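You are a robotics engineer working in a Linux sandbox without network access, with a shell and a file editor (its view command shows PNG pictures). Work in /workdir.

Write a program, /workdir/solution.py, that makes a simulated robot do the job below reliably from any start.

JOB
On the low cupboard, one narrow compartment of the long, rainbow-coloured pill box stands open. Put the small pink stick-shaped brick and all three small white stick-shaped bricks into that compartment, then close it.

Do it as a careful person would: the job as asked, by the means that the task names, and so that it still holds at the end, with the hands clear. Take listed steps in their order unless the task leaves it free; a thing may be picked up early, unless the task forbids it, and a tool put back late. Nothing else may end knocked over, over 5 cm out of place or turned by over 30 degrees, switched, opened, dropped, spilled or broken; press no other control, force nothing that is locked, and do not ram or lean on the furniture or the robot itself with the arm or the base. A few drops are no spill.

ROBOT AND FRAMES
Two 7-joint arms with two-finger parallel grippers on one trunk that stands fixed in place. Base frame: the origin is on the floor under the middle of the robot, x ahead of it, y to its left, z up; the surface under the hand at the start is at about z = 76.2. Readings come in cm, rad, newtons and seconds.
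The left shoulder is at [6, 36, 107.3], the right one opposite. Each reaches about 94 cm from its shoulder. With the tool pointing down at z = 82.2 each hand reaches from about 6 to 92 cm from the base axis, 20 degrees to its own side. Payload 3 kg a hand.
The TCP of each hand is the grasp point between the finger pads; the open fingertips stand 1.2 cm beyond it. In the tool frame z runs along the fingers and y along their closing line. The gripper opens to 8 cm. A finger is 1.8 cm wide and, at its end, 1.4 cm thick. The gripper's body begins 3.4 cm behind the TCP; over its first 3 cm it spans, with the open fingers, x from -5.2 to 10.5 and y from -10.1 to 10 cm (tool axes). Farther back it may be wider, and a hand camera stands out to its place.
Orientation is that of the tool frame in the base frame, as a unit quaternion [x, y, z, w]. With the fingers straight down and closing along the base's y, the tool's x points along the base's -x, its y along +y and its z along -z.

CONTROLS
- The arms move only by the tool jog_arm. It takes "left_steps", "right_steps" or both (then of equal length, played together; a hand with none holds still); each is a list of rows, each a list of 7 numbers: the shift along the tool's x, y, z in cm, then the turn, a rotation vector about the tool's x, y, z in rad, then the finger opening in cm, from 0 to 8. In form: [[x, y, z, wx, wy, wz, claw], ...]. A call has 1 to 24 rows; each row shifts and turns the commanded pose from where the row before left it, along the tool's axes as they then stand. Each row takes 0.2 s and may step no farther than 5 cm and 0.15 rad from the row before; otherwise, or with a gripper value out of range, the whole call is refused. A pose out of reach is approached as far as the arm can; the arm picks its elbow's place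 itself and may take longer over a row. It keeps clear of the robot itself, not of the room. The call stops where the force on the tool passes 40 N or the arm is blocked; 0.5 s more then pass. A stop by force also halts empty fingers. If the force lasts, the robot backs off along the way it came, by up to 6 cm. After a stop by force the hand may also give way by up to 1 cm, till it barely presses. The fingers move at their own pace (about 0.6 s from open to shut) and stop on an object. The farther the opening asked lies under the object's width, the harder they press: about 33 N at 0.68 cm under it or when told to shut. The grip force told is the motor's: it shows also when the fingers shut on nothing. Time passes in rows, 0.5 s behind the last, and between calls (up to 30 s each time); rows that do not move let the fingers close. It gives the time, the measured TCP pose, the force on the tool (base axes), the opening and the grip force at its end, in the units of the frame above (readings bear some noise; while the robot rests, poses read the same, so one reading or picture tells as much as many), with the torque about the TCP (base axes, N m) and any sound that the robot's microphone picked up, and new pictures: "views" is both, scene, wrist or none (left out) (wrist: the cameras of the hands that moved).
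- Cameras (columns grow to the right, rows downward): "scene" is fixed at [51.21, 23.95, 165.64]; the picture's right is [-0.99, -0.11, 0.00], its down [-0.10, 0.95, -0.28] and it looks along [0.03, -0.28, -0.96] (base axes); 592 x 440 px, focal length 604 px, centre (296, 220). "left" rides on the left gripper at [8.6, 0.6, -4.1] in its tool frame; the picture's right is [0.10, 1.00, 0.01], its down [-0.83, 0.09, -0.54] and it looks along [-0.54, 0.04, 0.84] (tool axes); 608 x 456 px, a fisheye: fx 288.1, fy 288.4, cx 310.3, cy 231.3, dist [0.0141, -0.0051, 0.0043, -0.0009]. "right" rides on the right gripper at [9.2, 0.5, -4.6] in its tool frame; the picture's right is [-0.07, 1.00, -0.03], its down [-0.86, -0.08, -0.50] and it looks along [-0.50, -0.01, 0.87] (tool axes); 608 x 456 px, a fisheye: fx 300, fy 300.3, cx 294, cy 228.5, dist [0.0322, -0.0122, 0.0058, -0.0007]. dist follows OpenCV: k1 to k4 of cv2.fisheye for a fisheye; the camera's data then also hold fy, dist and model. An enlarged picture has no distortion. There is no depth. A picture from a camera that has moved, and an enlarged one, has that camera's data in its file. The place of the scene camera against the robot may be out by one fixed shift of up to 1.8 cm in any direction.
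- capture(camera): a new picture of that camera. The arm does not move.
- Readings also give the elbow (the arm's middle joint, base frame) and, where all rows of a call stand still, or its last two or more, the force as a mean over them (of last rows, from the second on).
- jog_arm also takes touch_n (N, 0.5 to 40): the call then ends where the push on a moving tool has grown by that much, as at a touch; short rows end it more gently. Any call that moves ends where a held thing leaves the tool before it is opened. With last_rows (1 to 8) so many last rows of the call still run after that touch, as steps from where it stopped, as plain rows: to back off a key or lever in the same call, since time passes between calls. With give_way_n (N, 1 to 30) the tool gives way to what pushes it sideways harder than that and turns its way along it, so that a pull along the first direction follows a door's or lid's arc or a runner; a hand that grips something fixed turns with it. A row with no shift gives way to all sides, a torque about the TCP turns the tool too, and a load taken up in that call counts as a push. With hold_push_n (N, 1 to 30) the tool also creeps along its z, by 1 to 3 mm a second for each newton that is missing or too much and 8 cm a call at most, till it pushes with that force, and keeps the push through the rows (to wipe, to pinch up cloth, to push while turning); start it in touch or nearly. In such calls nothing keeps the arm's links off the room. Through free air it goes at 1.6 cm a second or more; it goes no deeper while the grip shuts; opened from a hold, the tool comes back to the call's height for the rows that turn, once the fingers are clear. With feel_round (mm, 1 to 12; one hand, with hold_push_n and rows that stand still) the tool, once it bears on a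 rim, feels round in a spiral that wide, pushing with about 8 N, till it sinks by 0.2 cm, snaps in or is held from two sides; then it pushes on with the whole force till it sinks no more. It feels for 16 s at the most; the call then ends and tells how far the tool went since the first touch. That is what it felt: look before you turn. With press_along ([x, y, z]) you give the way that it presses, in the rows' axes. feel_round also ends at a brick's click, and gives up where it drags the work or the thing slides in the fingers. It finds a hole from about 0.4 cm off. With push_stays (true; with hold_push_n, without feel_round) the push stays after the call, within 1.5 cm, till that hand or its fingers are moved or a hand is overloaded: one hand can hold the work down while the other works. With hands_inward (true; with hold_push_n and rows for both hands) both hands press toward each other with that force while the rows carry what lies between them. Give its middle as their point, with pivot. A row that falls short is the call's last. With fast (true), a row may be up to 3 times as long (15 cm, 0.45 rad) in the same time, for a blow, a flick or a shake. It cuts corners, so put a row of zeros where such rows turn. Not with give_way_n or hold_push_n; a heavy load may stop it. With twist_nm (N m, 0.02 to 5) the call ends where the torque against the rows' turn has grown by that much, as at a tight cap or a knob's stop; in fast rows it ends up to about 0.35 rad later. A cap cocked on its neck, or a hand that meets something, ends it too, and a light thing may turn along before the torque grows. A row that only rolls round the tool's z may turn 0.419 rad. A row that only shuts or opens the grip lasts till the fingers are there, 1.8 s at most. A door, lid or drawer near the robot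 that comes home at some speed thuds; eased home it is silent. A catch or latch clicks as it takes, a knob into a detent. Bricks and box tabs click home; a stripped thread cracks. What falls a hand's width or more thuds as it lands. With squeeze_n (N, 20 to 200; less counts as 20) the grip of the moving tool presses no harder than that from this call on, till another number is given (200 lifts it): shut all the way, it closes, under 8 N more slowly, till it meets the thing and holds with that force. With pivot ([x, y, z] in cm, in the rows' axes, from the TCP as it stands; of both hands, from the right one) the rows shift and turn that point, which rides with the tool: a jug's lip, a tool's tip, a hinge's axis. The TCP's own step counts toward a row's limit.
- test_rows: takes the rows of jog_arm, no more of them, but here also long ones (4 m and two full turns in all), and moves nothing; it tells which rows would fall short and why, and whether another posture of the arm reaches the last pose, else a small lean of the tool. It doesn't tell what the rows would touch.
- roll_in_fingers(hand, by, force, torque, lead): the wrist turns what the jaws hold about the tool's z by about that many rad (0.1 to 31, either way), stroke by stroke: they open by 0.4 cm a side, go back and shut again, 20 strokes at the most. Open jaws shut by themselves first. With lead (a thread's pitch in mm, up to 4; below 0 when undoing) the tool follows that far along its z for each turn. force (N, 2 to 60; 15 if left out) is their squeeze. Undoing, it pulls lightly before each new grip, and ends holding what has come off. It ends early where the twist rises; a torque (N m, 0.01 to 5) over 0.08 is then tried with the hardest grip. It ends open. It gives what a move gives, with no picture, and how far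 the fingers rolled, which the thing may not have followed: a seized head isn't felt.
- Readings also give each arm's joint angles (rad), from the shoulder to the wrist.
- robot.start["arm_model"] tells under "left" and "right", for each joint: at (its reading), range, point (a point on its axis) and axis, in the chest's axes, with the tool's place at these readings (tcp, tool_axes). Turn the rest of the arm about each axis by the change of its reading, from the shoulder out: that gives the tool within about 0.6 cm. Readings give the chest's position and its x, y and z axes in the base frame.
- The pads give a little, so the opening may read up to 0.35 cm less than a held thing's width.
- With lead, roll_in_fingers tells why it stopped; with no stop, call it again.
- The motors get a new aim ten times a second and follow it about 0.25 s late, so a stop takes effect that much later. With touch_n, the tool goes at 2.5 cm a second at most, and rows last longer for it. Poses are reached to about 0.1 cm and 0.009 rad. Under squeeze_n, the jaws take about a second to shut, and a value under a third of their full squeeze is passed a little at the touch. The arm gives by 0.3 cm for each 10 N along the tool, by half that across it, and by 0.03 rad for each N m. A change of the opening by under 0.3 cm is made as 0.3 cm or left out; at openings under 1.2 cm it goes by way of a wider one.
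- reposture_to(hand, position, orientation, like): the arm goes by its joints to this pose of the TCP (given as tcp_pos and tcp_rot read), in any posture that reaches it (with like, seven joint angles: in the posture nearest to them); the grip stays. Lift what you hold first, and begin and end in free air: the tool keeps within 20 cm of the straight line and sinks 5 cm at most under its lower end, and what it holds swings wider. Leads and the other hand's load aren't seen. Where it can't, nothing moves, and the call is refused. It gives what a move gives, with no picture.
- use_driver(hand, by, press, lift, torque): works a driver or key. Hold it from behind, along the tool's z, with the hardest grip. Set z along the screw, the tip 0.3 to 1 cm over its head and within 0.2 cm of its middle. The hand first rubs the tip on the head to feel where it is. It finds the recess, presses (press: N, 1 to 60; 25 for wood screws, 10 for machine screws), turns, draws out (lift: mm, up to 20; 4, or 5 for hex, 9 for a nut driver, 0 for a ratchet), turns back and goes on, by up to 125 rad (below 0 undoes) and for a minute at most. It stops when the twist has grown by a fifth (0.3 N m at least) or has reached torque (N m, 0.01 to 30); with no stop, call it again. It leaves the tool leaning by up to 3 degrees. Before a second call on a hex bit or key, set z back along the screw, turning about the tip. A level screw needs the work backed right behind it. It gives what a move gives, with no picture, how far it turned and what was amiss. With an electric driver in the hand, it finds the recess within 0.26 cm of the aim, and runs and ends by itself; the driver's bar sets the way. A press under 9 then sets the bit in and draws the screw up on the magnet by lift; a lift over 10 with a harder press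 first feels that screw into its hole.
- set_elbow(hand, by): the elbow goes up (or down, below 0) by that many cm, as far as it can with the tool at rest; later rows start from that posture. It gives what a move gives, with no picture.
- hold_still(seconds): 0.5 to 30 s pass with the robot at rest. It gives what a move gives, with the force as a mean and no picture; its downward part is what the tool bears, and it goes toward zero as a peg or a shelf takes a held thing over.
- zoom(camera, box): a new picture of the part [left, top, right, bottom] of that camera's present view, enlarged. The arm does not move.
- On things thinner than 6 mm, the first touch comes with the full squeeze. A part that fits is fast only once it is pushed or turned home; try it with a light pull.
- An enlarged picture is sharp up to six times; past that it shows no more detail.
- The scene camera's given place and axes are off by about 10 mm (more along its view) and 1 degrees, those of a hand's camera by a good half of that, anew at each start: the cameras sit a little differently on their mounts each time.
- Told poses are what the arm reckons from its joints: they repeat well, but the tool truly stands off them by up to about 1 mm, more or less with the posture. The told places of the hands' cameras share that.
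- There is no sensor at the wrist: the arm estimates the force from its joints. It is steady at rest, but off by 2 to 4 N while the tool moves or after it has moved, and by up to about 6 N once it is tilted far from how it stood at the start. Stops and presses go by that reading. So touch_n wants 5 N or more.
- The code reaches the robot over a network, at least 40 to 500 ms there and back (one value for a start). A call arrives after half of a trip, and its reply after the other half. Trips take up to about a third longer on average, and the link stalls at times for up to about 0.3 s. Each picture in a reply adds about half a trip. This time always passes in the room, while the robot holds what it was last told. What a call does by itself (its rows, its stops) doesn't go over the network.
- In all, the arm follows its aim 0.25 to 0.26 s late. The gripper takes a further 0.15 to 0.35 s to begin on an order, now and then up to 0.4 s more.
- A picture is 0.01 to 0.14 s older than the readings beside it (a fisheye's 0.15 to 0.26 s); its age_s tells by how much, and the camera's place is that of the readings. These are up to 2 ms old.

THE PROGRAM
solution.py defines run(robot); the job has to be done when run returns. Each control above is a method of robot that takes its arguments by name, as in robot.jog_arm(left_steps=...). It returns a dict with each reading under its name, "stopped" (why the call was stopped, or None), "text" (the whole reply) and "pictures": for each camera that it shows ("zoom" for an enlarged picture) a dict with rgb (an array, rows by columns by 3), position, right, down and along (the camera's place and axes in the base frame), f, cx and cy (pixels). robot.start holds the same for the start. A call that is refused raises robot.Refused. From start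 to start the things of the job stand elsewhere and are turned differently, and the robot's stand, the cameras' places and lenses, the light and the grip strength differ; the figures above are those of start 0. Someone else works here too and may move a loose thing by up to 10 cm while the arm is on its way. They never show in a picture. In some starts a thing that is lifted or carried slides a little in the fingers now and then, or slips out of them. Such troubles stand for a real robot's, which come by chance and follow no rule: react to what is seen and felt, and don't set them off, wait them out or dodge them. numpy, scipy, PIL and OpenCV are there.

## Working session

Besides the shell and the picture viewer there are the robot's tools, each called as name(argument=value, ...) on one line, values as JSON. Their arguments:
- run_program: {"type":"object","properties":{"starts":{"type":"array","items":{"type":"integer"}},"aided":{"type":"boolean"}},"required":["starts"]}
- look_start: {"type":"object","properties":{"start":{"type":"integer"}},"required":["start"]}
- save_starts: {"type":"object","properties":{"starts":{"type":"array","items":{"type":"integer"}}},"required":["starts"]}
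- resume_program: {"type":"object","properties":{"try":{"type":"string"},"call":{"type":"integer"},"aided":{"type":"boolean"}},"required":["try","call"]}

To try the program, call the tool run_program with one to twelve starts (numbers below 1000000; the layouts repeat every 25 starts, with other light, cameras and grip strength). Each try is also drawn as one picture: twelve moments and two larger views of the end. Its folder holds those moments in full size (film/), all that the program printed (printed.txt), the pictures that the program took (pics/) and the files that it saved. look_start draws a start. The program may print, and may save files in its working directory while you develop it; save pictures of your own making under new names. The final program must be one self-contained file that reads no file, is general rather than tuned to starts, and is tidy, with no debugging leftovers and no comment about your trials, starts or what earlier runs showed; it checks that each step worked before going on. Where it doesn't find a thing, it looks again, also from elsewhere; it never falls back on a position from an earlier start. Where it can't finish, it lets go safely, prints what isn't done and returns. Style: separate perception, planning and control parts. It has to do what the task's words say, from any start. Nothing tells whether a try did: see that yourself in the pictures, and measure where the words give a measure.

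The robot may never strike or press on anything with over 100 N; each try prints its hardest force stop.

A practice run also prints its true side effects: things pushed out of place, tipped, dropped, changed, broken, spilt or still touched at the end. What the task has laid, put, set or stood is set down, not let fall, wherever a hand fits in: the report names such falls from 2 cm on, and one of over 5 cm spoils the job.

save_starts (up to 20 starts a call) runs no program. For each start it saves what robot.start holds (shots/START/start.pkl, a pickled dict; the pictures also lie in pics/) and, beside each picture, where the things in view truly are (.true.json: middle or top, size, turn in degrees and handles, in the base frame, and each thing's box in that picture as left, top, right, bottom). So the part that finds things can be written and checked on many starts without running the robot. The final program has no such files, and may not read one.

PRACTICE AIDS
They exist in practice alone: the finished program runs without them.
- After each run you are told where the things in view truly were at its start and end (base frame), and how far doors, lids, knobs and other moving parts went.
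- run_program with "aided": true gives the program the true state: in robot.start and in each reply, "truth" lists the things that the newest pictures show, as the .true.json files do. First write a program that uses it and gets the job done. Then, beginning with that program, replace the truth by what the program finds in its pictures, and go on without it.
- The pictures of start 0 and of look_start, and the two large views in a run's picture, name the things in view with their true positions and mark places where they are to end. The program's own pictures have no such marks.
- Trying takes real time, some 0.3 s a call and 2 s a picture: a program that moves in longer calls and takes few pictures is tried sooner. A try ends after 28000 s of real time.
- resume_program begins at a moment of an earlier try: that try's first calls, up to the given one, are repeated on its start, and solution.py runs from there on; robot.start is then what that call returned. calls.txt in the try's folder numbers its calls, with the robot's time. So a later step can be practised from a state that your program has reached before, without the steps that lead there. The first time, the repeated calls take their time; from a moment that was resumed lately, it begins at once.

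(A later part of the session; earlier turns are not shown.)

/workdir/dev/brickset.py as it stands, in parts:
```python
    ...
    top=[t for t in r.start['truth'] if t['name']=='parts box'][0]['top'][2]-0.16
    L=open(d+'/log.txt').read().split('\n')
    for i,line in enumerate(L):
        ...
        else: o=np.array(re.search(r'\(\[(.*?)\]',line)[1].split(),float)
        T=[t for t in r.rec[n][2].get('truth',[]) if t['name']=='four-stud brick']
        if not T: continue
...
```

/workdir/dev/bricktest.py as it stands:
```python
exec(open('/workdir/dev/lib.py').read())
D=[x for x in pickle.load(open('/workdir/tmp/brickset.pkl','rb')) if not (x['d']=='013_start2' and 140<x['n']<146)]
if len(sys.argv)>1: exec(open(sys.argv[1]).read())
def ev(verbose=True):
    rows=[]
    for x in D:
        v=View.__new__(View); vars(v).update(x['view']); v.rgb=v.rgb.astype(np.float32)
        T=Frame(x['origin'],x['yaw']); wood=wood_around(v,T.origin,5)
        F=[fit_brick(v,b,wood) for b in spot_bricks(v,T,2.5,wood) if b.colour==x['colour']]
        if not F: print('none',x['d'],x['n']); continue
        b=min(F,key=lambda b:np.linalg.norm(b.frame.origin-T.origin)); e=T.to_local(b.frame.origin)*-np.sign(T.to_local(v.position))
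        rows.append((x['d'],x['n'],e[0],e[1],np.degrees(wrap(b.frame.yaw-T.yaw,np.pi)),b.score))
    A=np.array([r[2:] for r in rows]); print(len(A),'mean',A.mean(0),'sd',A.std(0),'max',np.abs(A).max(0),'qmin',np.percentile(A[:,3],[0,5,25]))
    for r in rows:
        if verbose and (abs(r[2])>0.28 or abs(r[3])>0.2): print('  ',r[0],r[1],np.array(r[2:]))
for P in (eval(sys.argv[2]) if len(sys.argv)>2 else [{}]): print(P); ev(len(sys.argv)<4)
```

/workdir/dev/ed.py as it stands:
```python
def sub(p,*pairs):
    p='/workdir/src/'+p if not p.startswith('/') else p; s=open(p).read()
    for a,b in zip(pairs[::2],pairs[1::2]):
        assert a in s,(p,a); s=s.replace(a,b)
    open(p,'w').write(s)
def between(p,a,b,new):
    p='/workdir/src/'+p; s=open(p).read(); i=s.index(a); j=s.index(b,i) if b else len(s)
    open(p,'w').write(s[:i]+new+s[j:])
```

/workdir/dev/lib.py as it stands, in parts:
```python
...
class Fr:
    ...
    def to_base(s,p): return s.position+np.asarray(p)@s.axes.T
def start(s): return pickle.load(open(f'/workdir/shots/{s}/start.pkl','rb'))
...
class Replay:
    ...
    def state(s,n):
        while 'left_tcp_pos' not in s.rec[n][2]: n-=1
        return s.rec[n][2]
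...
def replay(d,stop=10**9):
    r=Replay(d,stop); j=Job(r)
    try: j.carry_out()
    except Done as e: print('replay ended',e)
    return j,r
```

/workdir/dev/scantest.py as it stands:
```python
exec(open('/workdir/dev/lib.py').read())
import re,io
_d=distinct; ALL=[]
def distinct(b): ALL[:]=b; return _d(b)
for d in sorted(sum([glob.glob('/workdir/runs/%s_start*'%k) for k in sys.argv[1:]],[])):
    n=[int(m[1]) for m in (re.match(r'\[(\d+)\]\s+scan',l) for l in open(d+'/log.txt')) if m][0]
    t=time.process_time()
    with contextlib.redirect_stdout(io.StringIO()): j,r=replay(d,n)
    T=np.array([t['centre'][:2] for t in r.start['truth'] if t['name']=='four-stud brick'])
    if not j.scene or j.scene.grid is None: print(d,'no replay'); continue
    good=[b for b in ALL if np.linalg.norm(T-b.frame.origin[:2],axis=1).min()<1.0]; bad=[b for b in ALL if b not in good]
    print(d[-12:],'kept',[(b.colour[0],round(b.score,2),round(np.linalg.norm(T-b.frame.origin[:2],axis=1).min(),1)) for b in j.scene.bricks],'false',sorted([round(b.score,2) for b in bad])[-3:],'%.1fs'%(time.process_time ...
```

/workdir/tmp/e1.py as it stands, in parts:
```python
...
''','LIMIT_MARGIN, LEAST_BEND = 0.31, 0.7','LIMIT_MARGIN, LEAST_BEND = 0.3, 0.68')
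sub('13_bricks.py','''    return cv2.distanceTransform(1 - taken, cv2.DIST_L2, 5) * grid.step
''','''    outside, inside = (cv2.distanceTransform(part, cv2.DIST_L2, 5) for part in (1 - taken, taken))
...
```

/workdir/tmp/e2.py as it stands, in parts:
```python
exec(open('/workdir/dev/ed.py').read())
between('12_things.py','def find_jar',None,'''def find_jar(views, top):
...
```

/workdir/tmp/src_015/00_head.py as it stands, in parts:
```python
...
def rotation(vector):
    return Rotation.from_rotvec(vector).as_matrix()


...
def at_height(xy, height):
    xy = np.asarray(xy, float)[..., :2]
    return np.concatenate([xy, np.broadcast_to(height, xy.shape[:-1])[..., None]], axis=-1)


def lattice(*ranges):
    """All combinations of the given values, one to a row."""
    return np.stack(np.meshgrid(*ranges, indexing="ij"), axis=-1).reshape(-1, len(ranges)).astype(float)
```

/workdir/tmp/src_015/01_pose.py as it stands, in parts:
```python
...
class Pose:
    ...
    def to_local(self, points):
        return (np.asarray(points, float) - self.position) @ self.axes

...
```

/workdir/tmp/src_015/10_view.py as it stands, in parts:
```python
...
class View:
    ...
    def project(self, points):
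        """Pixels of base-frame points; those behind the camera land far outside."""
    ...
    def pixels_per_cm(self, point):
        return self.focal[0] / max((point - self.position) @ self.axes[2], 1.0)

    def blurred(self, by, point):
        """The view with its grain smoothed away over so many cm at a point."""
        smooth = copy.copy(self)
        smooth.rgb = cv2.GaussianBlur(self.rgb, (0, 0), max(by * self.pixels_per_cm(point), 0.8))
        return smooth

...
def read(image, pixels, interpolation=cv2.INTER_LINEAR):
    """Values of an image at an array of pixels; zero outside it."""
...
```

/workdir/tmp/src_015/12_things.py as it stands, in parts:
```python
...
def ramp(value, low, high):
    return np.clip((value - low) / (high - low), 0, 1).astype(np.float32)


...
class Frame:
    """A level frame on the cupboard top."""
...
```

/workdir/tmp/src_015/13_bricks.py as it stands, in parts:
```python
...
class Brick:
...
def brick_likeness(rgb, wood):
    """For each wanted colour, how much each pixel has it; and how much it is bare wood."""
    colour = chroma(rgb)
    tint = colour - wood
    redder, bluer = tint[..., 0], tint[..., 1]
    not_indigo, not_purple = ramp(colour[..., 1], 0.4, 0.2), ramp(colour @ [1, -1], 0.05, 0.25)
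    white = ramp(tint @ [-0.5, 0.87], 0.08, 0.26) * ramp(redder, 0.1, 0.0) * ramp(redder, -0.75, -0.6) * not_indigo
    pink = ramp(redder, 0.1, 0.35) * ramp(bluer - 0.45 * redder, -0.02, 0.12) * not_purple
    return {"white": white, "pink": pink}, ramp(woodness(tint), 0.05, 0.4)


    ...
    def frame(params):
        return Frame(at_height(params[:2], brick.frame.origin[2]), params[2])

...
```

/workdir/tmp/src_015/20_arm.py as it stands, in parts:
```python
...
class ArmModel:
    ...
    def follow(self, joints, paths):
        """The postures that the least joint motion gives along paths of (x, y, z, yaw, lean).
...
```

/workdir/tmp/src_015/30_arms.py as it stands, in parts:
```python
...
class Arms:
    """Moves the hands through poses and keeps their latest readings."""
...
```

View /workdir/tmp/a.png

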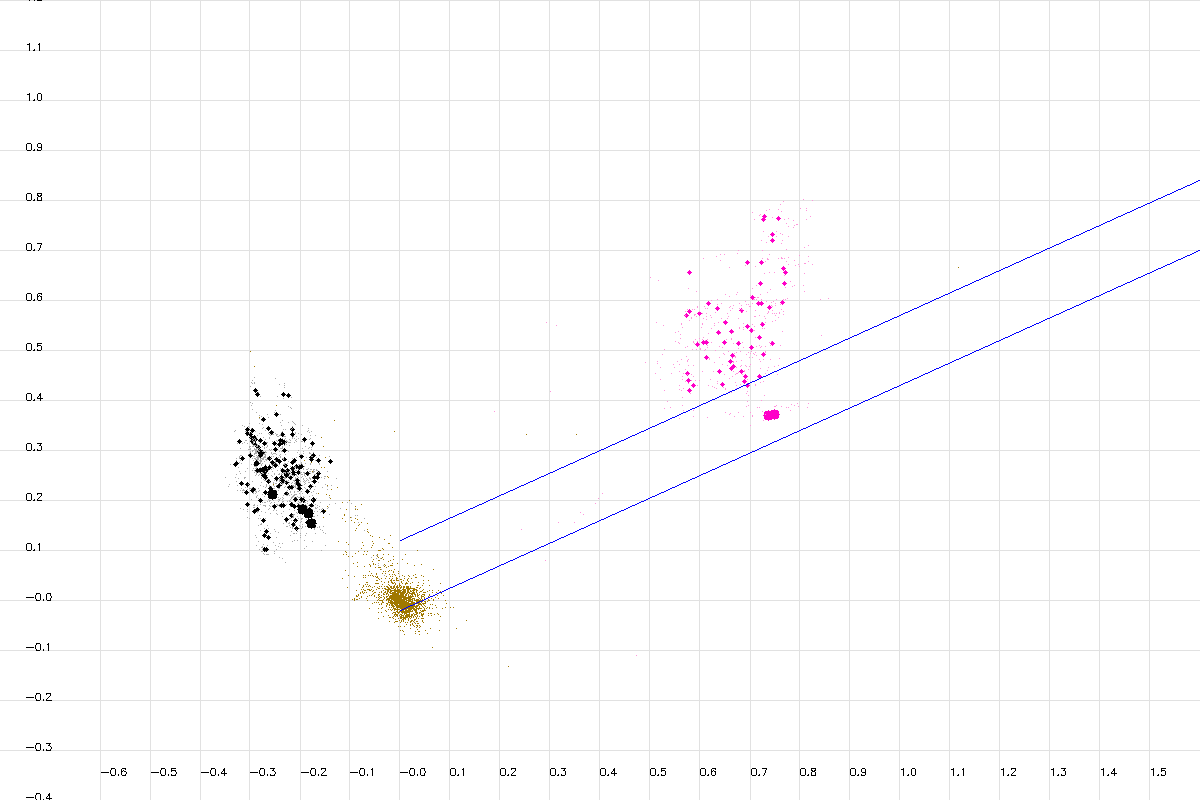

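```bash
cd /workdir && (python dev/scantest.py 012 015 017 > tmp/scan_old.txt 2>&1); python - <<'EOF'
exec(open('dev/ed.py').read())
sub('13_bricks.py','''    white = ramp(tint @ [-0.5, 0.87], 0.08, 0.26) * ramp(redder, 0.1, 0.0) * ramp(redder, -0.75, -0.6) * not_indigo
    pink = ramp(redder, 0.1, 0.35) * ramp(bluer - 0.45 * redder, -0.02, 0.12) * not_purple
''','''    not_red = ramp(bluer - 0.22 * redder, -0.02, 0.12) * ramp(redder, 1.35, 1.1)
    white = ramp(tint @ [-0.65, 0.76], 0.08, 0.24) * ramp(redder, 0.1, 0.0) * ramp(redder, -0.75, -0.6) * not_indigo
    pink = ramp(redder, 0.1, 0.35) * not_red * not_purple
''')
EOF
python dev/scantest.py 012 015 017 > tmp/scan_new.txt 2>&1; paste -d'\n' tmp/scan_old.txt tmp/scan_new.txt | sed 's/np.float64//g; s/[()]//g' | cut -c1-170; python dev/bricktest.py | head -1;  python dev/bricktest.py | awk '{gsub(/[][]/," "); if ($NF<0.7) print}'
```

```text
s/012_start0 kept ['p', 1.0, 0.1, 'w', 1.0, 0.0, 'w', 0.99, 0.1, 'w', 0.99, 0.1] false [0.34, 0.35, 0.46] 7.2s
s/012_start0 kept ['p', 1.0, 0.1, 'w', 1.0, 0.1, 'w', 1.0, 0.0, 'w', 0.99, 0.1] false [0.33, 0.34, 0.48] 7.7s
/012_start10 kept ['w', 1.0, 0.2, 'w', 1.0, 0.3, 'p', 0.97, 0.1, 'w', 0.84, 0.2] false [0.33, 0.33, 0.47] 7.4s
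/012_start10 kept ['w', 1.0, 0.2, 'p', 1.0, 0.1, 'w', 1.0, 0.3, 'w', 0.82, 0.2] false [0.33, 0.34, 0.45] 7.6s
/012_start12 kept ['p', 1.0, 0.5, 'w', 1.0, 0.3, 'w', 0.96, 0.4, 'w', 0.95, 0.3] false [0.33, 0.33, 0.46] 6.6s
/012_start12 kept ['p', 1.0, 0.5, 'w', 1.0, 0.3, 'w', 0.96, 0.4, 'w', 0.87, 0.4] false [0.32, 0.34, 0.43] 6.6s
/012_start15 kept ['w', 1.0, 0.2, 'w', 1.0, 0.1, 'p', 1.0, 0.2, 'w', 0.96, 0.4] false [0.39, 0.4, 0.47] 7.3s
/012_start15 kept ['w', 1.0, 0.2, 'p', 1.0, 0.1, 'w', 1.0, 0.1, 'w', 0.96, 0.4] false [0.41, 0.42, 0.45] 7.4s
/012_start16 kept ['w', 1.0, 0.8, 'p', 1.0, 0.7, 'w', 1.0, 0.5, 'w', 0.95, 1.1, 'w', 0.93, 0.7] false [0.55, 0.64, 0.95] 9.0s
/012_start16 kept ['w', 1.0, 0.8, 'p', 1.0, 0.7, 'w', 1.0, 0.5, 'w', 0.94, 1.1, 'w', 0.93, 0.7] false [0.57, 0.64, 0.94] 9.3s
/012_start18 kept ['p', 1.0, 0.1, 'w', 1.0, 0.0, 'w', 1.0, 0.1, 'w', 0.97, 0.1] false [0.33, 0.41, 0.52] 7.3s
/012_start18 kept ['p', 1.0, 0.1, 'w', 1.0, 0.0, 'w', 1.0, 0.1, 'w', 1.0, 0.2] false [0.32, 0.39, 0.52] 7.4s
s/012_start3 kept ['p', 1.0, 0.1, 'w', 1.0, 0.2, 'w', 1.0, 0.1, 'w', 0.88, 0.1] false [0.32, 0.33, 0.45] 7.2s
s/012_start3 kept ['p', 1.0, 0.0, 'w', 1.0, 0.2, 'w', 1.0, 0.1, 'w', 0.85, 0.1] false [0.33, 0.33, 0.4] 6.8s
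s/012_start4 kept ['w', 1.0, 0.1, 'w', 1.0, 0.4, 'w', 1.0, 0.3, 'p', 0.99, 0.0] false [0.34, 0.37, 0.39] 7.3s
s/012_start4 kept ['w', 1.0, 0.1, 'w', 1.0, 0.4, 'w', 1.0, 0.3, 'p', 1.0, 0.1] false [0.33, 0.33, 0.38] 7.4s
/workdir/runs/012_start6 no replay
/workdir/runs/012_start6 no replay
015_start125 kept ['p', 1.0, 0.2, 'w', 1.0, 0.3, 'w', 1.0, 0.2, 'w', 0.99, 0.2] false [0.32, 0.33, 0.48] 7.0s
015_start125 kept ['p', 1.0, 0.2, 'w', 1.0, 0.3, 'w', 1.0, 0.1, 'w', 0.99, 0.2] false [0.33, 0.36, 0.47] 6.9s
015_start151 kept ['w', 1.0, 0.1, 'w', 1.0, 0.1, 'w', 1.0, 0.5, 'p', 1.0, 0.3] false [0.35, 0.35, 0.43] 6.5s
015_start151 kept ['w', 1.0, 0.1, 'w', 1.0, 0.1, 'p', 1.0, 0.3, 'w', 1.0, 0.5] false [0.34, 0.35, 0.4] 6.7s
015_start177 kept ['w', 1.0, 0.3, 'p', 0.99, 0.3, 'w', 0.99, 0.3, 'w', 0.96, 0.2] false [0.32, 0.33, 0.49] 7.6s
015_start177 kept ['p', 1.0, 0.3, 'w', 1.0, 0.3, 'w', 0.97, 0.3, 'w', 0.96, 0.2] false [0.32, 0.33, 0.49] 7.0s
015_start203 kept ['p', 1.0, 0.1, 'w', 1.0, 0.2, 'w', 0.82, 0.2, 'w', 0.63, 0.1] false [0.32, 0.33, 0.42] 7.3s
015_start203 kept ['p', 1.0, 0.1, 'w', 1.0, 0.2, 'w', 0.85, 0.2] false [0.32, 0.32, 0.4] 7.1s
015_start229 kept ['w', 1.0, 0.0, 'w', 1.0, 0.1, 'w', 1.0, 0.1, 'p', 0.7, 0.2] false [0.33, 0.38, 0.43] 7.4s
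015_start229 kept ['w', 1.0, 0.0, 'w', 1.0, 0.1, 'w', 1.0, 0.1] false [0.33, 0.38, 0.4] 6.8s
015_start255 kept ['w', 1.0, 0.2, 'w', 1.0, 0.2, 'p', 1.0, 0.2, 'w', 0.98, 0.4] false [0.37, 0.37, 0.44] 6.5s
015_start255 kept ['w', 1.0, 0.2, 'w', 1.0, 0.2, 'p', 1.0, 0.2, 'w', 0.98, 0.4] false [0.42, 0.43, 0.44] 6.9s
015_start281 kept ['w', 1.0, 0.1, 'w', 1.0, 0.2, 'p', 1.0, 0.1, 'w', 1.0, 0.1] false [0.33, 0.49, 0.49] 7.1s
015_start281 kept ['w', 1.0, 0.1, 'w', 1.0, 0.2, 'p', 1.0, 0.1, 'w', 0.96, 0.1] false [0.33, 0.45, 0.52] 6.9s
015_start307 kept ['w', 1.0, 0.2, 'w', 0.99, 0.3, 'p', 0.97, 0.2, 'w', 0.93, 0.4] false [0.33, 0.34, 0.47] 6.9s
015_start307 kept ['p', 1.0, 0.2, 'w', 1.0, 0.2, 'w', 0.99, 0.3, 'w', 0.93, 0.4] false [0.33, 0.35, 0.45] 6.9s
015_start333 kept ['p', 1.0, 0.2, 'w', 1.0, 0.1, 'w', 1.0, 0.2, 'w', 0.99, 0.4] false [0.41, 0.46, 0.54] 7.1s
015_start333 kept ['p', 1.0, 0.2, 'w', 1.0, 0.1, 'w', 1.0, 0.2, 'w', 0.99, 0.4] false [0.43, 0.47, 0.57] 7.2s
015_start359 kept ['p', 1.0, 0.1, 'w', 1.0, 0.1, 'w', 0.99, 0.2, 'w', 0.99, 0.2] false [0.32, 0.49, 0.52] 7.0s
015_start359 kept ['p', 1.0, 0.1, 'w', 1.0, 0.2, 'w', 1.0, 0.1, 'w', 0.99, 0.2] false [0.32, 0.47, 0.52] 7.0s
015_start385 kept ['p', 1.0, 0.3, 'w', 1.0, 0.2, 'w', 0.94, 0.0, 'w', 0.85, 0.2] false [0.33, 0.33, 0.46] 6.5s
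015_start385 kept ['p', 1.0, 0.3, 'w', 1.0, 0.2, 'w', 0.88, 0.3, 'w', 0.85, 0.0] false [0.34, 0.4, 0.45] 6.2s
015_start411 kept ['w', 1.0, 0.2, 'p', 1.0, 0.1, 'w', 1.0, 0.0, 'w', 0.96, 0.1] false [0.34, 0.35, 0.47] 7.0s
015_start411 kept ['w', 1.0, 0.2, 'p', 1.0, 0.1, 'w', 1.0, 0.0, 'w', 0.96, 0.1] false [0.36, 0.42, 0.43] 7.2s
017_start567 kept ['p', 1.0, 0.0, 'w', 1.0, 0.1, 'w', 1.0, 0.1, 'w', 0.82, 0.1] false [0.36, 0.42, 0.52] 7.9s
017_start567 kept ['w', 1.0, 0.1, 'w', 1.0, 0.1, 'w', 0.82, 0.1, 'p', 0.77, 0.0] false [0.36, 0.45, 0.52] 7.9s
017_start619 kept ['w', 1.0, 0.1, 'w', 1.0, 0.1, 'w', 0.96, 0.1, 'p', 0.9, 0.1] false [0.33, 0.46, 0.51] 6.7s
017_start619 kept ['p', 1.0, 0.1, 'w', 1.0, 0.1, 'w', 1.0, 0.1, 'w', 0.96, 0.1] false [0.33, 0.4, 0.5] 6.3s
{}
   011_start19 78  0.08 0.27 8.29 0.17 
   014_start5 148  -0.3  -0.   -0.24  0.49 
   014_start7 147   1.83 -0.01 -1.72  0.26 
   017_start619 102   2.21 -1.94  2.84  0.28 
```

```bash
cd /workdir && python - <<'EOF'
exec(open('/workdir/dev/lib.py').read())
r=Replay('/workdir/runs/017_start567')
print(np.array(r.start['arm_model']['right']['range']).T)
for n in range(108,128):
    x=r.rec[n]
    if x[0]=='jog_arm': print(n,len(x[1].get('right_steps',[])),x[2]['right_tcp_pos'],np.array(x[2]['right_joint angles']))
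EOF
cat dev/kin.py | cut -c1-240
```

```text
[[-2.86 -1.73 -2.86  0.1  -2.86 -0.58 -3.65]
 [ 2.86  1.73  2.86  3.04  2.86  3.12  2.08]]
108 1 [46.79, -36.68, 80.24] [-0.39  0.37  0.31  2.36  0.04  0.89  0.28]
109 2 [48.7, -37.41, 80.24] [-0.39  0.41  0.29  2.29  0.03  0.93  0.28]
110 1 [48.69, -37.4, 80.24] [-0.39  0.41  0.29  2.29  0.03  0.93  0.28]
111 24 [52.09, -36.34, 85.07] [-1.03  0.29  0.93  2.55  0.35  0.39 -1.79]
112 8 [37.38, -35.19, 80.19] [-1.23  0.22  1.22  2.9   1.    0.18 -2.37]
114 5 [37.49, -35.06, 77.43] [-1.09  0.41  1.04  2.88  0.92  0.02 -2.37]
115 24 [37.54, -35.07, 76.64] [-1.06  0.46  1.    2.86  0.91 -0.02 -2.37]
116 2 [37.53, -35.09, 76.72] [-1.07  0.45  1.01  2.86  0.91 -0.02 -2.37]
117 1 [37.54, -35.09, 76.74] [-1.07  0.45  1.01  2.86  0.91 -0.01 -2.37]
118 3 [37.49, -35.04, 80.36] [-1.27  0.23  1.26  2.9   1.    0.17 -2.36]
119 24 [34.32, -44.79, 80.35] [-0.83  0.2   0.71  2.74  2.2  -0.09 -2.5 ]
120 18 [49.2, -36.47, 80.35] [-0.27  0.54  0.42  2.14  2.51 -0.46 -2.1 ]
122 10 [47.34, -35.76, 79.79] [ 0.74  0.45 -0.47  2.41  2.4  -0.07 -1.68]
123 24 [47.33, -35.72, 79.17] [ 0.75  0.47 -0.48  2.41  2.41 -0.05 -1.67]
124 1 [47.32, -35.71, 79.19] [ 0.75  0.47 -0.48  2.41  2.41 -0.05 -1.67]
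125 1 [47.32, -35.71, 79.2] [ 0.75  0.47 -0.48  2.41  2.41 -0.05 -1.67]
126 1 [47.39, -35.75, 80.3] [ 0.73  0.43 -0.45  2.42  2.38 -0.08 -1.66]
127 6 [49.2, -36.47, 80.28] [-0.33  0.55  0.5   2.16  2.39 -0.48 -1.99]
# kinematic dry run of the job's planning: kin.py seed0 seed1 [layouts]
exec(open('/workdir/dev/lib.py').read())
import io,contextlib,traceback
SC=pickle.load(open('/workdir/tmp/scenes.pkl','rb'))
def make(s,seed):
    d=SC[s]; top=Frame(**d['top']); sc=Scene(top,Frame(**d['box']),3,d['jar']); sc.grid=Grid(d['low'],d['low']+104,0.2); sc.room=d['room']
    sc.bricks=[Brick(c,Frame(**f)) for c,f in d['bricks']]
    if seed:
        rng=np.random.default_rng(seed*100+s)
        for i,b in enumerate(sc.bricks):
            while 1:
                f=Frame(b.frame.origin+heading(rng.uniform(0,7))*rng.uniform(3,10),rng.uniform(0,3.14)); p=f.to_base(lattice([-1.4,0,1.4],[-.35,.35],[0.1]))
                if sc.low_distance(p,b).min()>1.0 and sc.edge_distance(p).min()>2 and sc.tall_distance(p).min()>3: break
            sc.bricks[i]=Brick(b.colour,f)
    return sc
class KArms(Arms):
    def _play(s,hand,poses,**o):
        q,spare=s.models[hand].follow(s.joints(hand),np.array([[p.values for p in poses]]))
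        c=Planner(s,replace(s.job.scene,lid_angle=0.0) if o.get('touch_n') and s.claw[hand]==0 and not s.job.grip else s.job.scene)
        cl=c.scene.clearance(*s.models[hand].shape(q[0],s.gap(hand)),True); s.least=min(s.least,cl.min())
        r=s.readings=dict(s.readings); r[hand+'_joint angles']=q[0,-1]; r[hand+'_tcp_pos']=poses[-1].position; r[hand+'_tcp_rot']=Rotation.from_matrix(poses[-1].axes).as_quat(); r['stopped']=None
        if s.claw[hand]>0: r[hand+'_finger_gap']=s.claw[hand]
        elif 'squeeze_n' in o: r[hand+'_finger_gap']=s.job.width if poses[-1].position[2]<s.job.scene.height+2.5 else 0
        if s.job.grip: s.high=max(s.high,max(p.position[2] for p in poses)-s.job.scene.height-1.2); s.out=min(s.out,min(s.job.scene.edge_distance(p.position) for p in poses))
        s.aim[hand],s.aim_axes[hand]=poses[-1],poses[-1].axes
        return spare.min()>-0.12
    def touch_down(s,hand,depth,force=6): return s.job.expect
class KPilot(Pilot):
    def settle(p,hand,pose,*a,**k):
        p.arms.job.expect=pose.position[2]-tip_depth(pose.lean); r=Pilot.settle(p,hand,pose,*a,**k); p.arms._play(hand,[pose]); return r
class KJob(Job):
    MOST_ROUNDS=6
    def __init__(j,s,seed):
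        def rep(hand,like,**k):
            j.log.append('u'); return dict(j.arms.readings,**{hand+'_joint angles':like})
        j.log=[]; robot=type('R',(),{'start':start(s),'Refused':KeyError,'reposture_to':rep}); Job.__init__(j,robot); j.arms=a=KArms(robot); a.job=j; a.least=a.out=9; a.high=0; a.over=0
        S=j.surveyor; S.scene=make(s,seed); j.pilot=KPilot(a,S)
        j.cameras.calibrate=lambda h:1; j.cameras.wide=j.cameras.outlook=j.cameras.close_up=lambda *a:None
        S.overview=lambda *a:None; S.refit_box=lambda *a:1; S.refit_brick=lambda v,b:b; S.scan=lambda *a,**k:None; S.raised_bricks=S.inspect=lambda *a:[]
        for h in HANDS: a.shift(h,[-4,0,7])
    def aim(j):
        g,v=Job.aim(j); j.width=0.58 if abs(g.skew)<0.6 else 2.7
        j.log.append(f"{g.hand[0]}{np.degrees(g.pose.lean):.0f}/{np.degrees(g.skew):.0f}{'' if g.direct else 'R'}"); return g,v
if __name__=='__main__' and len(sys.argv)>2:
  lid_cover=lambda *a:1
  for seed in range(int(sys.argv[1]),int(sys.argv[2])):
    for s in map(int,sys.argv[3:]) if sys.argv[3:] else sorted(SC):
        t=time.time(); j=KJob(s,seed); o=io.StringIO()
        try:
            with contextlib.redirect_stdout(o): j.carry_out()
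        except Exception: o.write(traceback.format_exc()[-300:])
        L=o.getvalue().replace('Looking again:','').split('\n')
        print(seed,s,'OK ' if j.shut and len(j.stowed)==4 else 'BAD',' '.join(j.log),f'cl{j.arms.least:.1f} hi{j.arms.high:.0f} ed{j.arms.out:.0f} {time.time()-t:.0f}s',len(L)-1 or '',*dict.fromkeys(L),flush=True)
```

```bash
cd /workdir && cat > dev/scanlook.py <<'EOF'
exec(open('/workdir/dev/lib.py').read())
import re,io
ims=[]
_f=fit_brick; _s=spot_bricks
for a in sys.argv[1:]:
    d='/workdir/runs/'+a
    n=[int(m[1]) for m in (re.match(r'\[(\d+)\]\s+scan',l) for l in open(d+'/log.txt')) if m][0]
    TT=[t for t in Replay(d).start['truth'] if t['name']=='four-stud brick'][:4]
    def spot_bricks(view,tile,radius,wood,on_wood=True):
        B=_s(view,tile,radius,wood,on_wood)
        for t in TT:
            T=Frame(at_height(t['centre'],tile.origin[2]),np.radians(t['yaw']))
            if np.abs(tile.to_local(T.origin)).max()<radius:
                F=[(b.colour[0],round(b.score,2),round(float(_f(view,b,wood).score),2)) for b in B if np.linalg.norm(b.frame.origin-T.origin)<1.2]
                if not F or max(f[2] for f in F)<0.87:
                    print(a,tile.to_local(T.origin),F,view.pixels_per_cm(T.origin),view.project(T.origin),view.size)
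                    xs,ys=np.arange(-3,3,.025),np.arange(-2,2,.025); P=view.project(T.to_base(lattice(xs,ys,[.3]))).reshape(len(xs),len(ys),2)
                    im=read(view.blurred(.025,T.origin).rgb,P); L=brick_likeness(im,wood); u=read(view.usable,P)
                    ims.append(np.vstack([np.clip(im*110/np.median(im),0,255),np.dstack([L[0]['pink'],L[0]['white'],1-u])*255]).astype(np.uint8)[...,::-1])
        return B
    with contextlib.redirect_stderr(io.StringIO()): j,r=replay(d,n)
cv2.imwrite('/workdir/tmp/a.png',np.hstack(ims))
EOF
python dev/scanlook.py 015_start203 015_start229 017_start567 012_start10 015_start385 | grep -v "replay ended"; sed -n 1,89p src/11_edges.py | grep -n "def fit_edges" -A42 | cut -d- -f2- | cut -c1-140
```

```text
015_start203 [-6.98 -4.77  0.  ] [('w', 0.62, 0.44)] 19.903111577891693 [189.58 163.4 ] [608 608]
015_start203 [ 4.43 -6.34  0.  ] [('w', 1.0, 0.85)] 16.67831791980239 [214.4 430.4] [608 608]
015_start229 [2.59 9.44 0.  ] [('p', 1.0, 0.52)] 14.541411449088319 [524.2 403.9] [608 608]
017_start567 [ 0.97 -2.07  0.  ] [('p', 1.0, 0.77)] 15.602825680651247 [347.77 365.67] [608 608]
017_start567 [ 0.13 -9.41  0.  ] [('w', 1.0, 0.82)] 15.852154412054192 [227.48 359.01] [608 608]
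012_start10 [-7.61  6.31  0.  ] [('w', 0.86, 0.82)] 20.053851686637937 [439.23 178.46] [608 608]
015_start385 [-8.28  6.25  0.  ] [('w', 0.88, 0.85)] 17.149856414018505 [440.17 229.88] [608 608]
11:def fit_edges(model, images, guess, spread, reaches, least_drop, count=10):
    """Fits a model's edges to the places where images fall off from bright inside to dark outside.

    model(params) gives the edges in pixels, and images holds one image for each edge. The params
    are tied to the guess by their spread. Gives the params and the share of probes that fit.
    """
    params = guess = np.array(guess, float)
    agreeing = 0.0
    for reach in reaches:
        points, normals = edge_probes(model(params), count)
        offsets = np.linspace(-1.4, 1.4, 57) * reach
        pixels = points[:, :, None] + normals[:, :, None] * offsets[:, None]
        profile = np.array([read(image, row) for image, row in zip(images, pixels)])
        windows = np.lib.stride_tricks.sliding_window_view(profile, 17, axis=2)
        kernel = np.sin(np.linspace(0, 2 * np.pi, 19))[1:-1]
        drop = windows @ kernel / kernel[:8].sum()
        found = points + normals * offsets[8:-8][drop.argmax(axis=2)][..., None]
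        sizes = np.array([image.shape[1::-1] for image in images])[:, None, None]
        inside = np.all((pixels >= 0) & (pixels <= sizes - 1), axis=(2, 3))
        weight = inside * np.clip(drop.max(axis=2) / least_drop - 0.5, 0, 1)

        def misses(trial):
            return np.sum((edge_probes(model(trial), count)[0] - found) * normals, axis=2) * 4 / reach

        def residuals(trial):
            miss = misses(trial)
            softened = np.sign(miss) * np.sqrt(np.log1p(miss ** 2))
            return np.concatenate([(softened * weight).ravel(), (trial - guess) / spread])

        params = least_squares(residuals, params, x_scale=spread, max_nfev=15).x
        agreeing = np.sum((np.abs(misses(params)) < 2) * weight) / max(inside.sum(), inside.size / 2)
    return params, agreeing


# ======================================================================================
# Perception: where a hand camera truly sits
# ======================================================================================

def pad_edges(side, gap):
    """The edges of a black finger pad that its hand camera sees, in the tool frame."""
    x, top, tip, pad, link = FINGER_HALF_WIDTH, -0.56, 0.99, 0.937, 0.862
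    edges = np.array([
        [[x, 0.15, tip], [x, 0.8, tip], [x, 0.5, 0.5]],
```

View /workdir/tmp/a.png

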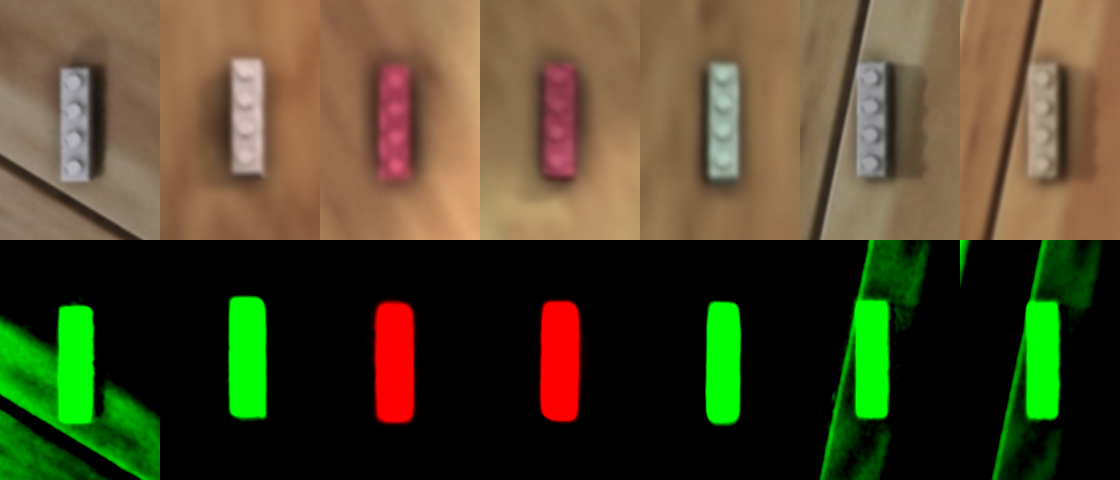

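```bash
cd /workdir && python - <<'EOF'
exec(open('dev/ed.py').read())
sub('13_bricks.py','ramp(tint @ [-0.65, 0.76], 0.08, 0.24)','ramp(tint @ [-0.6, 0.8], 0.08, 0.26)','ramp(redder, 0.1, 0.35) * not_red','ramp(redder, 0.18, 0.46) * not_red')
EOF
nproc; (python dev/scantest.py 012 > tmp/s1.txt & python dev/scantest.py 015 > tmp/s2.txt & python dev/scantest.py 017 > tmp/s3.txt & python dev/bricktest.py > tmp/s4.txt & wait) 2>&1; cat tmp/s[123].txt | sed 's/np.float64//g; s/[(),]//g' | tr -d "'" | cut -c1-120; sed -n 2p tmp/s4.txt; awk '{gsub(/[][]/," "); if ($NF<0.8) print}' tmp/s4.txt; python dev/hardtest.py | cut -c1-1500; python dev/raisedtest.py | cut -c1-200 | tail -12
```

```text
2
s/012_start0 kept [p 1.0 0.1 w 1.0 0.0 w 1.0 0.1 w 0.99 0.1] false [0.37 0.37 0.48] 7.6s
/012_start10 kept [w 1.0 0.2 p 1.0 0.1 w 1.0 0.3 w 0.83 0.2] false [0.34 0.34 0.46] 7.6s
/012_start12 kept [p 1.0 0.5 w 1.0 0.3 w 0.96 0.4 w 0.95 0.3] false [0.32 0.33 0.43] 6.3s
/012_start15 kept [w 1.0 0.2 w 1.0 0.1 p 1.0 0.1 w 0.96 0.4] false [0.39 0.4 0.46] 7.0s
/012_start16 kept [w 1.0 0.8 p 1.0 0.7 w 1.0 0.5 w 0.94 1.1 w 0.93 0.7] false [0.57 0.66 0.94] 9.0s
/012_start18 kept [w 1.0 0.0 w 1.0 0.2 p 1.0 0.1 w 0.97 0.1] false [0.32 0.41 0.52] 6.9s
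s/012_start3 kept [p 1.0 0.5 w 1.0 0.2 w 1.0 0.1 w 0.87 0.1] false [0.33 0.33 0.42] 6.1s
s/012_start4 kept [w 1.0 0.1 w 1.0 0.4 w 1.0 0.3 p 1.0 0.1] false [0.33 0.33 0.42] 6.6s
/workdir/runs/012_start6 no replay
015_start125 kept [p 1.0 0.2 w 1.0 0.3 w 1.0 0.2 w 0.99 0.2] false [0.32 0.33 0.48] 7.5s
015_start151 kept [w 1.0 0.1 w 1.0 0.1 w 1.0 0.5 p 1.0 0.3] false [0.35 0.35 0.4] 6.8s
015_start177 kept [p 1.0 0.3 w 1.0 0.3 w 0.99 0.3 w 0.96 0.2] false [0.32 0.33 0.49] 7.5s
015_start203 kept [p 1.0 0.0 w 1.0 0.2 w 0.87 0.2 w 0.63 0.1] false [0.32 0.32 0.42] 7.2s
015_start229 kept [w 1.0 0.0 w 1.0 0.1 w 1.0 0.1 p 0.77 0.2] false [0.33 0.4 0.43] 7.2s
015_start255 kept [w 1.0 0.2 w 1.0 0.2 p 1.0 0.2 w 0.98 0.4] false [0.38 0.38 0.44] 6.5s
015_start281 kept [w 1.0 0.1 w 1.0 0.2 p 1.0 0.1 w 1.0 0.1] false [0.33 0.48 0.52] 6.6s
015_start307 kept [p 1.0 0.2 w 1.0 0.2 w 0.99 0.3 w 0.93 0.4] false [0.33 0.36 0.45] 6.7s
015_start333 kept [p 1.0 0.2 w 1.0 0.1 w 1.0 0.2 w 0.99 0.4] false [0.45 0.51 0.53] 6.7s
015_start359 kept [p 1.0 0.1 w 1.0 0.1 w 1.0 0.2 w 0.99 0.2] false [0.32 0.48 0.52] 6.5s
015_start385 kept [p 1.0 0.3 w 1.0 0.2 w 0.88 0.0 w 0.85 0.2] false [0.33 0.38 0.46] 6.0s
015_start411 kept [w 1.0 0.2 p 1.0 0.1 w 1.0 0.0 w 0.96 0.1] false [0.34 0.36 0.44] 6.8s
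017_start567 kept [p 1.0 0.0 w 1.0 0.1 w 1.0 0.1 w 0.82 0.1] false [0.39 0.45 0.47] 8.2s
017_start619 kept [p 1.0 0.1 w 1.0 0.1 w 1.0 0.1 w 0.96 0.1] false [0.33 0.43 0.51] 6.9s
224 mean [ 0.1   0.02 -0.1   0.96] sd [0.25 0.2  0.56 0.11] max [2.21 1.94 3.12 1.  ] qmin [0.22 0.84 0.97]
   011_start19 78  1.92 1.91 3.12 0.22 
   014_start5 148  -0.3   0.   -0.31  0.49 
   014_start7 147   1.83  0.01 -1.24  0.28 
   017_start619 102   2.21 -1.94  2.65  0.27 
5:43 [(0.99, 0.99, 0.2)]; 5:44 [(0.99, 0.79, 0.1)]; 5:48 [(1.0, 1.0, 0.2)]; 5:121 [(0.97, 0.95, 0.3)]; 5:122 [(0.88, 0.56, 0.2)]; 5:132 [(0.99, 0.87, 0.3)]; 5:139 [(0.99, 0.82, 0.2)]; 5:148 [(0.99, 0.95, 0.3)]; 5:155 [(0.78, 0.47, 0.2)]; 5:157 [(0.96, 0.94, 0.2)]; 5:158 [(0.78, 0.47, 0.2)]; 5:167 [(0.94, 0.55, 0.6)]; 5:169 [(0.87, 0.55, 0.7)]; 5:171 [(0.93, 0.61, 0.6)]; 5:173 [(0.84, 0.53, 0.8)]; 5:132 [(0.96, 0.96, 0.1)]; 14:133 [(0.99, 0.69, 0.1)]; 14:137 [(0.98, 0.69, 0.3)]; 14:143 [(0.97, 0.65, 0.1)]; 14:150 [(0.98, 0.66, 0.0)]; 14:159 [(0.98, 0.66, 0.1)]; 14:165 [(0.98, 0.69, 0.3)]; 14:167 [(0.99, 0.69, 0.3)]; 14:171 [(0.98, 0.69, 0.3)]; 14:176 [(0.99, 0.74, 0.1)]; 14:178 [(1.0, 0.73, 0.1)]; 14:180 [(0.99, 0.72, 0.1)]; 14:182 [(1.0, 0.75, 0.1)]; 7:136 [(0.99, 0.86, 0.1)]; 7:137 [(0.99, 0.9, 0.2)]; 7:140 [(0.99, 0.85, 0.2)]; 7:147 []; 7:153 [(0.98, 0.85, 0.2)]; 7:155 [(0.99, 0.81, 0.1)]; 7:156 [(0.98, 0.87, 0.2)]; 7:159 [(0.99, 0.83, 0.2)]; 7:167 [(0.93, 0.93, 0.1)]; 7:136 [(0.96, 0.56, 0.5)]; 7:140 [(0.95, 0.58, 0.5)]; 7:147 []; 7:153 [(0.99, 0.83, 0.4)]; 7:155 [(0.95, 0.59, 0.1)]; 7:159 [(0.96, 0.58, 0.1)]; 7:167 [(0.91, 0.87, 0.3)]; 7:188 [(1.0, 1.0, 0.1)]; 7:201 [(0.96, 0.61, 0.5)]; 7:203 [(0.94, 0.54, 0.1)]; 7:207 [(0.94, 0.58, 0.5)]; 7:213 [(1.0, 0.87, 0.0)]; 7:216 [(1.0, 1.0, 0.1)]
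013_start11 255 [('white', array([74.58, -8.25, 79.19]), 63, np.float64(0.57))]
013_start11 257 [('white', array([74.45, -8.08, 79.19]), 63, np.float64(0.72))]
013_start11 284 [('white', array([74.36, -8.18, 79.19]), 64, np.float64(0.74))]
013_start2 188 [('white', array([50.12,  5.78, 78.49]), -6, np.float64(0.57))]
013_start2 190 [('white', array([50.15,  5.78, 78.49]), -6, np.float64(0.6))]
013_start13 202 [('pink', array([ 47.51, -53.58,  79.49]), -3, np.float64(0.99))]/workdir/dev/hardtest.py:10: RuntimeWarning: divide by zero encountered in divide
  o=np.hstack([np.clip(a*110/np.median(a),0,255),np.dstack([L,L,np.maximum(L,1-u)])*255]).astype(np.uint8)[...,::-1].copy(); cv2.putText(o,res[-1].split()[0],(2,12),0,.45,(0,255,0)); ims.append(o)
/workdir/dev/hardtest.py:10: RuntimeWarning: invalid value encountered in divide
  o=np.hstack([np.clip(a*110/np.median(a),0,255),np.dstack([L,L,np.maximum(L,1-u)])*255]).astype(np.uint8)[...,::-1].copy(); cv2.putText(o,res[-1].split()[0],(2,12),0,.45,(0,255,0)); ims.append(o)
/workdir/dev/hardtest.py:10: RuntimeWarning: invalid value encountered in cast
  o=np.hstack([np.clip(a*110/np.median(a),0,255),np.dstack([L,L,np.maximum(L,1-u)])*255]).astype(np.uint8)[...,::-1].copy(); cv2.putText(o,res[-1].split()[0],(2,12),0,.45,(0,255,0)); ims.append(o)
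```

```bash
cd /workdir && cat > dev/wristcheck.py <<'EOF'
exec(open('/workdir/dev/lib.py').read())
# model vs real joints over each jog call; and the range of the wrist joints in all runs
for d in sorted(sum([glob.glob('/workdir/runs/%s_start*'%k) for k in sys.argv[1:]],[])):
    r=Replay(d); arms=Arms(r); J=[]; E=[]
    for n,x in enumerate(r.rec):
        if x[0]!='jog_arm' or not isinstance(x[2],dict): continue
        h='left' if 'left_steps' in x[1] else 'right'; s=r.state(n-1); F=Fr(s,h); p,A=F.position,F.axes; P=[]
        for row in x[1][h+'_steps']:
            p=p+A@row[:3]; A=A@rotation(row[3:6]); P.append([*p,np.arctan2(A[0,1],-A[1,1]),np.arcsin(A[2,0])])
        q=arms.models[h].follow(np.array(s[h+'_joint angles']),np.array([P]))[0][0]; real=np.array(x[2][h+'_joint angles']); J.append(real)
        if not x[2]['stopped']: E.append((np.abs(q[-1]-real).max(),n,q[:,5].min(),q[-1],real))
    J=np.array(J); print(d[-12:],'|j5|max %.2f j6min %.2f'%(np.abs(J[:,4]).max(),J[:,5].min()),'j6 path min %.2f'%min(e[2] for e in E),'worst',[(round(float(e[0]),2),e[1]) for e in sorted(E,key=lambda e:-e[0])[:3]])
    if '567' in d:
        for e in E:
            if e[1]>110 and e[0]>0.1: print('   ',e[1],e[3],e[4])
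EOF
python dev/wristcheck.py 012 013 014 015 017
```

```text
s/012_start0 |j5|max 0.81 j6min 0.12 j6 path min 0.12 worst [(0.03, 128), (0.03, 45), (0.03, 109)]
/012_start10 |j5|max 0.86 j6min 0.36 j6 path min 0.36 worst [(0.07, 79), (0.04, 73), (0.04, 110)]
/012_start12 |j5|max 0.36 j6min 0.33 j6 path min 0.34 worst [(0.04, 122), (0.04, 136), (0.04, 43)]
/012_start15 |j5|max 0.50 j6min 0.41 j6 path min 0.40 worst [(0.06, 80), (0.03, 81), (0.02, 43)]
/012_start16 |j5|max 0.78 j6min 0.48 j6 path min 0.49 worst [(0.04, 145), (0.03, 62), (0.03, 79)]
/012_start18 |j5|max 0.89 j6min 0.45 j6 path min 0.44 worst [(0.04, 119), (0.02, 120), (0.02, 76)]
s/012_start3 |j5|max 0.53 j6min 0.55 j6 path min 0.54 worst [(0.01, 94), (0.01, 21), (0.01, 83)]
s/012_start4 |j5|max 0.36 j6min 0.38 j6 path min 0.37 worst [(0.05, 140), (0.03, 129), (0.03, 141)]
s/012_start6 |j5|max 0.76 j6min 0.29 j6 path min 0.29 worst [(0.02, 41), (0.02, 111), (0.02, 82)]
/013_start11 |j5|max 0.61 j6min 0.34 j6 path min 0.19 worst [(0.05, 278), (0.04, 282), (0.03, 203)]
/013_start13 |j5|max 0.80 j6min 0.11 j6 path min 0.12 worst [(0.05, 154), (0.04, 97), (0.04, 135)]
s/013_start2 |j5|max 0.95 j6min 0.35 j6 path min 0.35 worst [(0.06, 197), (0.05, 211), (0.04, 212)]
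/014_start14 |j5|max 0.30 j6min 0.45 j6 path min 0.45 worst [(0.06, 194), (0.05, 199), (0.04, 41)]
s/014_start5 |j5|max 0.79 j6min 0.38 j6 path min 0.38 worst [(0.05, 183), (0.05, 193), (0.03, 197)]
s/014_start7 |j5|max 0.72 j6min 0.53 j6 path min 0.48 worst [(0.05, 309), (0.04, 195), (0.04, 262)]
015_start125 |j5|max 0.64 j6min 0.21 j6 path min 0.20 worst [(0.03, 129), (0.03, 115), (0.02, 141)]
015_start151 |j5|max 0.79 j6min 0.23 j6 path min 0.23 worst [(0.05, 191), (0.04, 103), (0.04, 125)]
015_start177 |j5|max 0.74 j6min 0.26 j6 path min 0.26 worst [(0.02, 66), (0.02, 52), (0.02, 103)]
015_start203 |j5|max 0.52 j6min 0.55 j6 path min 0.51 worst [(0.01, 118), (0.01, 65), (0.01, 21)]
015_start229 |j5|max 0.39 j6min 0.46 j6 path min 0.44 worst [(0.04, 93), (0.04, 109), (0.02, 120)]
015_start255 |j5|max 0.77 j6min 0.49 j6 path min 0.50 worst [(0.02, 90), (0.02, 115), (0.01, 87)]
015_start281 |j5|max 0.81 j6min 0.41 j6 path min 0.41 worst [(0.02, 49), (0.01, 41), (0.01, 92)]
015_start307 |j5|max 0.73 j6min 0.64 j6 path min 0.64 worst [(0.04, 96), (0.03, 97), (0.03, 115)]
015_start333 |j5|max 0.60 j6min 0.32 j6 path min 0.29 worst [(0.03, 77), (0.03, 99), (0.03, 130)]
015_start359 |j5|max 1.31 j6min 0.13 j6 path min 0.13 worst [(0.04, 99), (0.03, 77), (0.03, 114)]
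015_start385 |j5|max 0.87 j6min 0.25 j6 path min 0.25 worst [(0.04, 130), (0.03, 86), (0.03, 131)]
015_start411 |j5|max 0.50 j6min 0.41 j6 path min 0.36 worst [(0.03, 112), (0.02, 34), (0.02, 114)]
017_start567 |j5|max 2.51 j6min -0.48 j6 path min -0.49 worst [(0.06, 119), (0.05, 39), (0.05, 52)]
017_start619 |j5|max 0.77 j6min 0.52 j6 path min 0.52 worst [(0.03, 63), (0.03, 118), (0.03, 120)]
```

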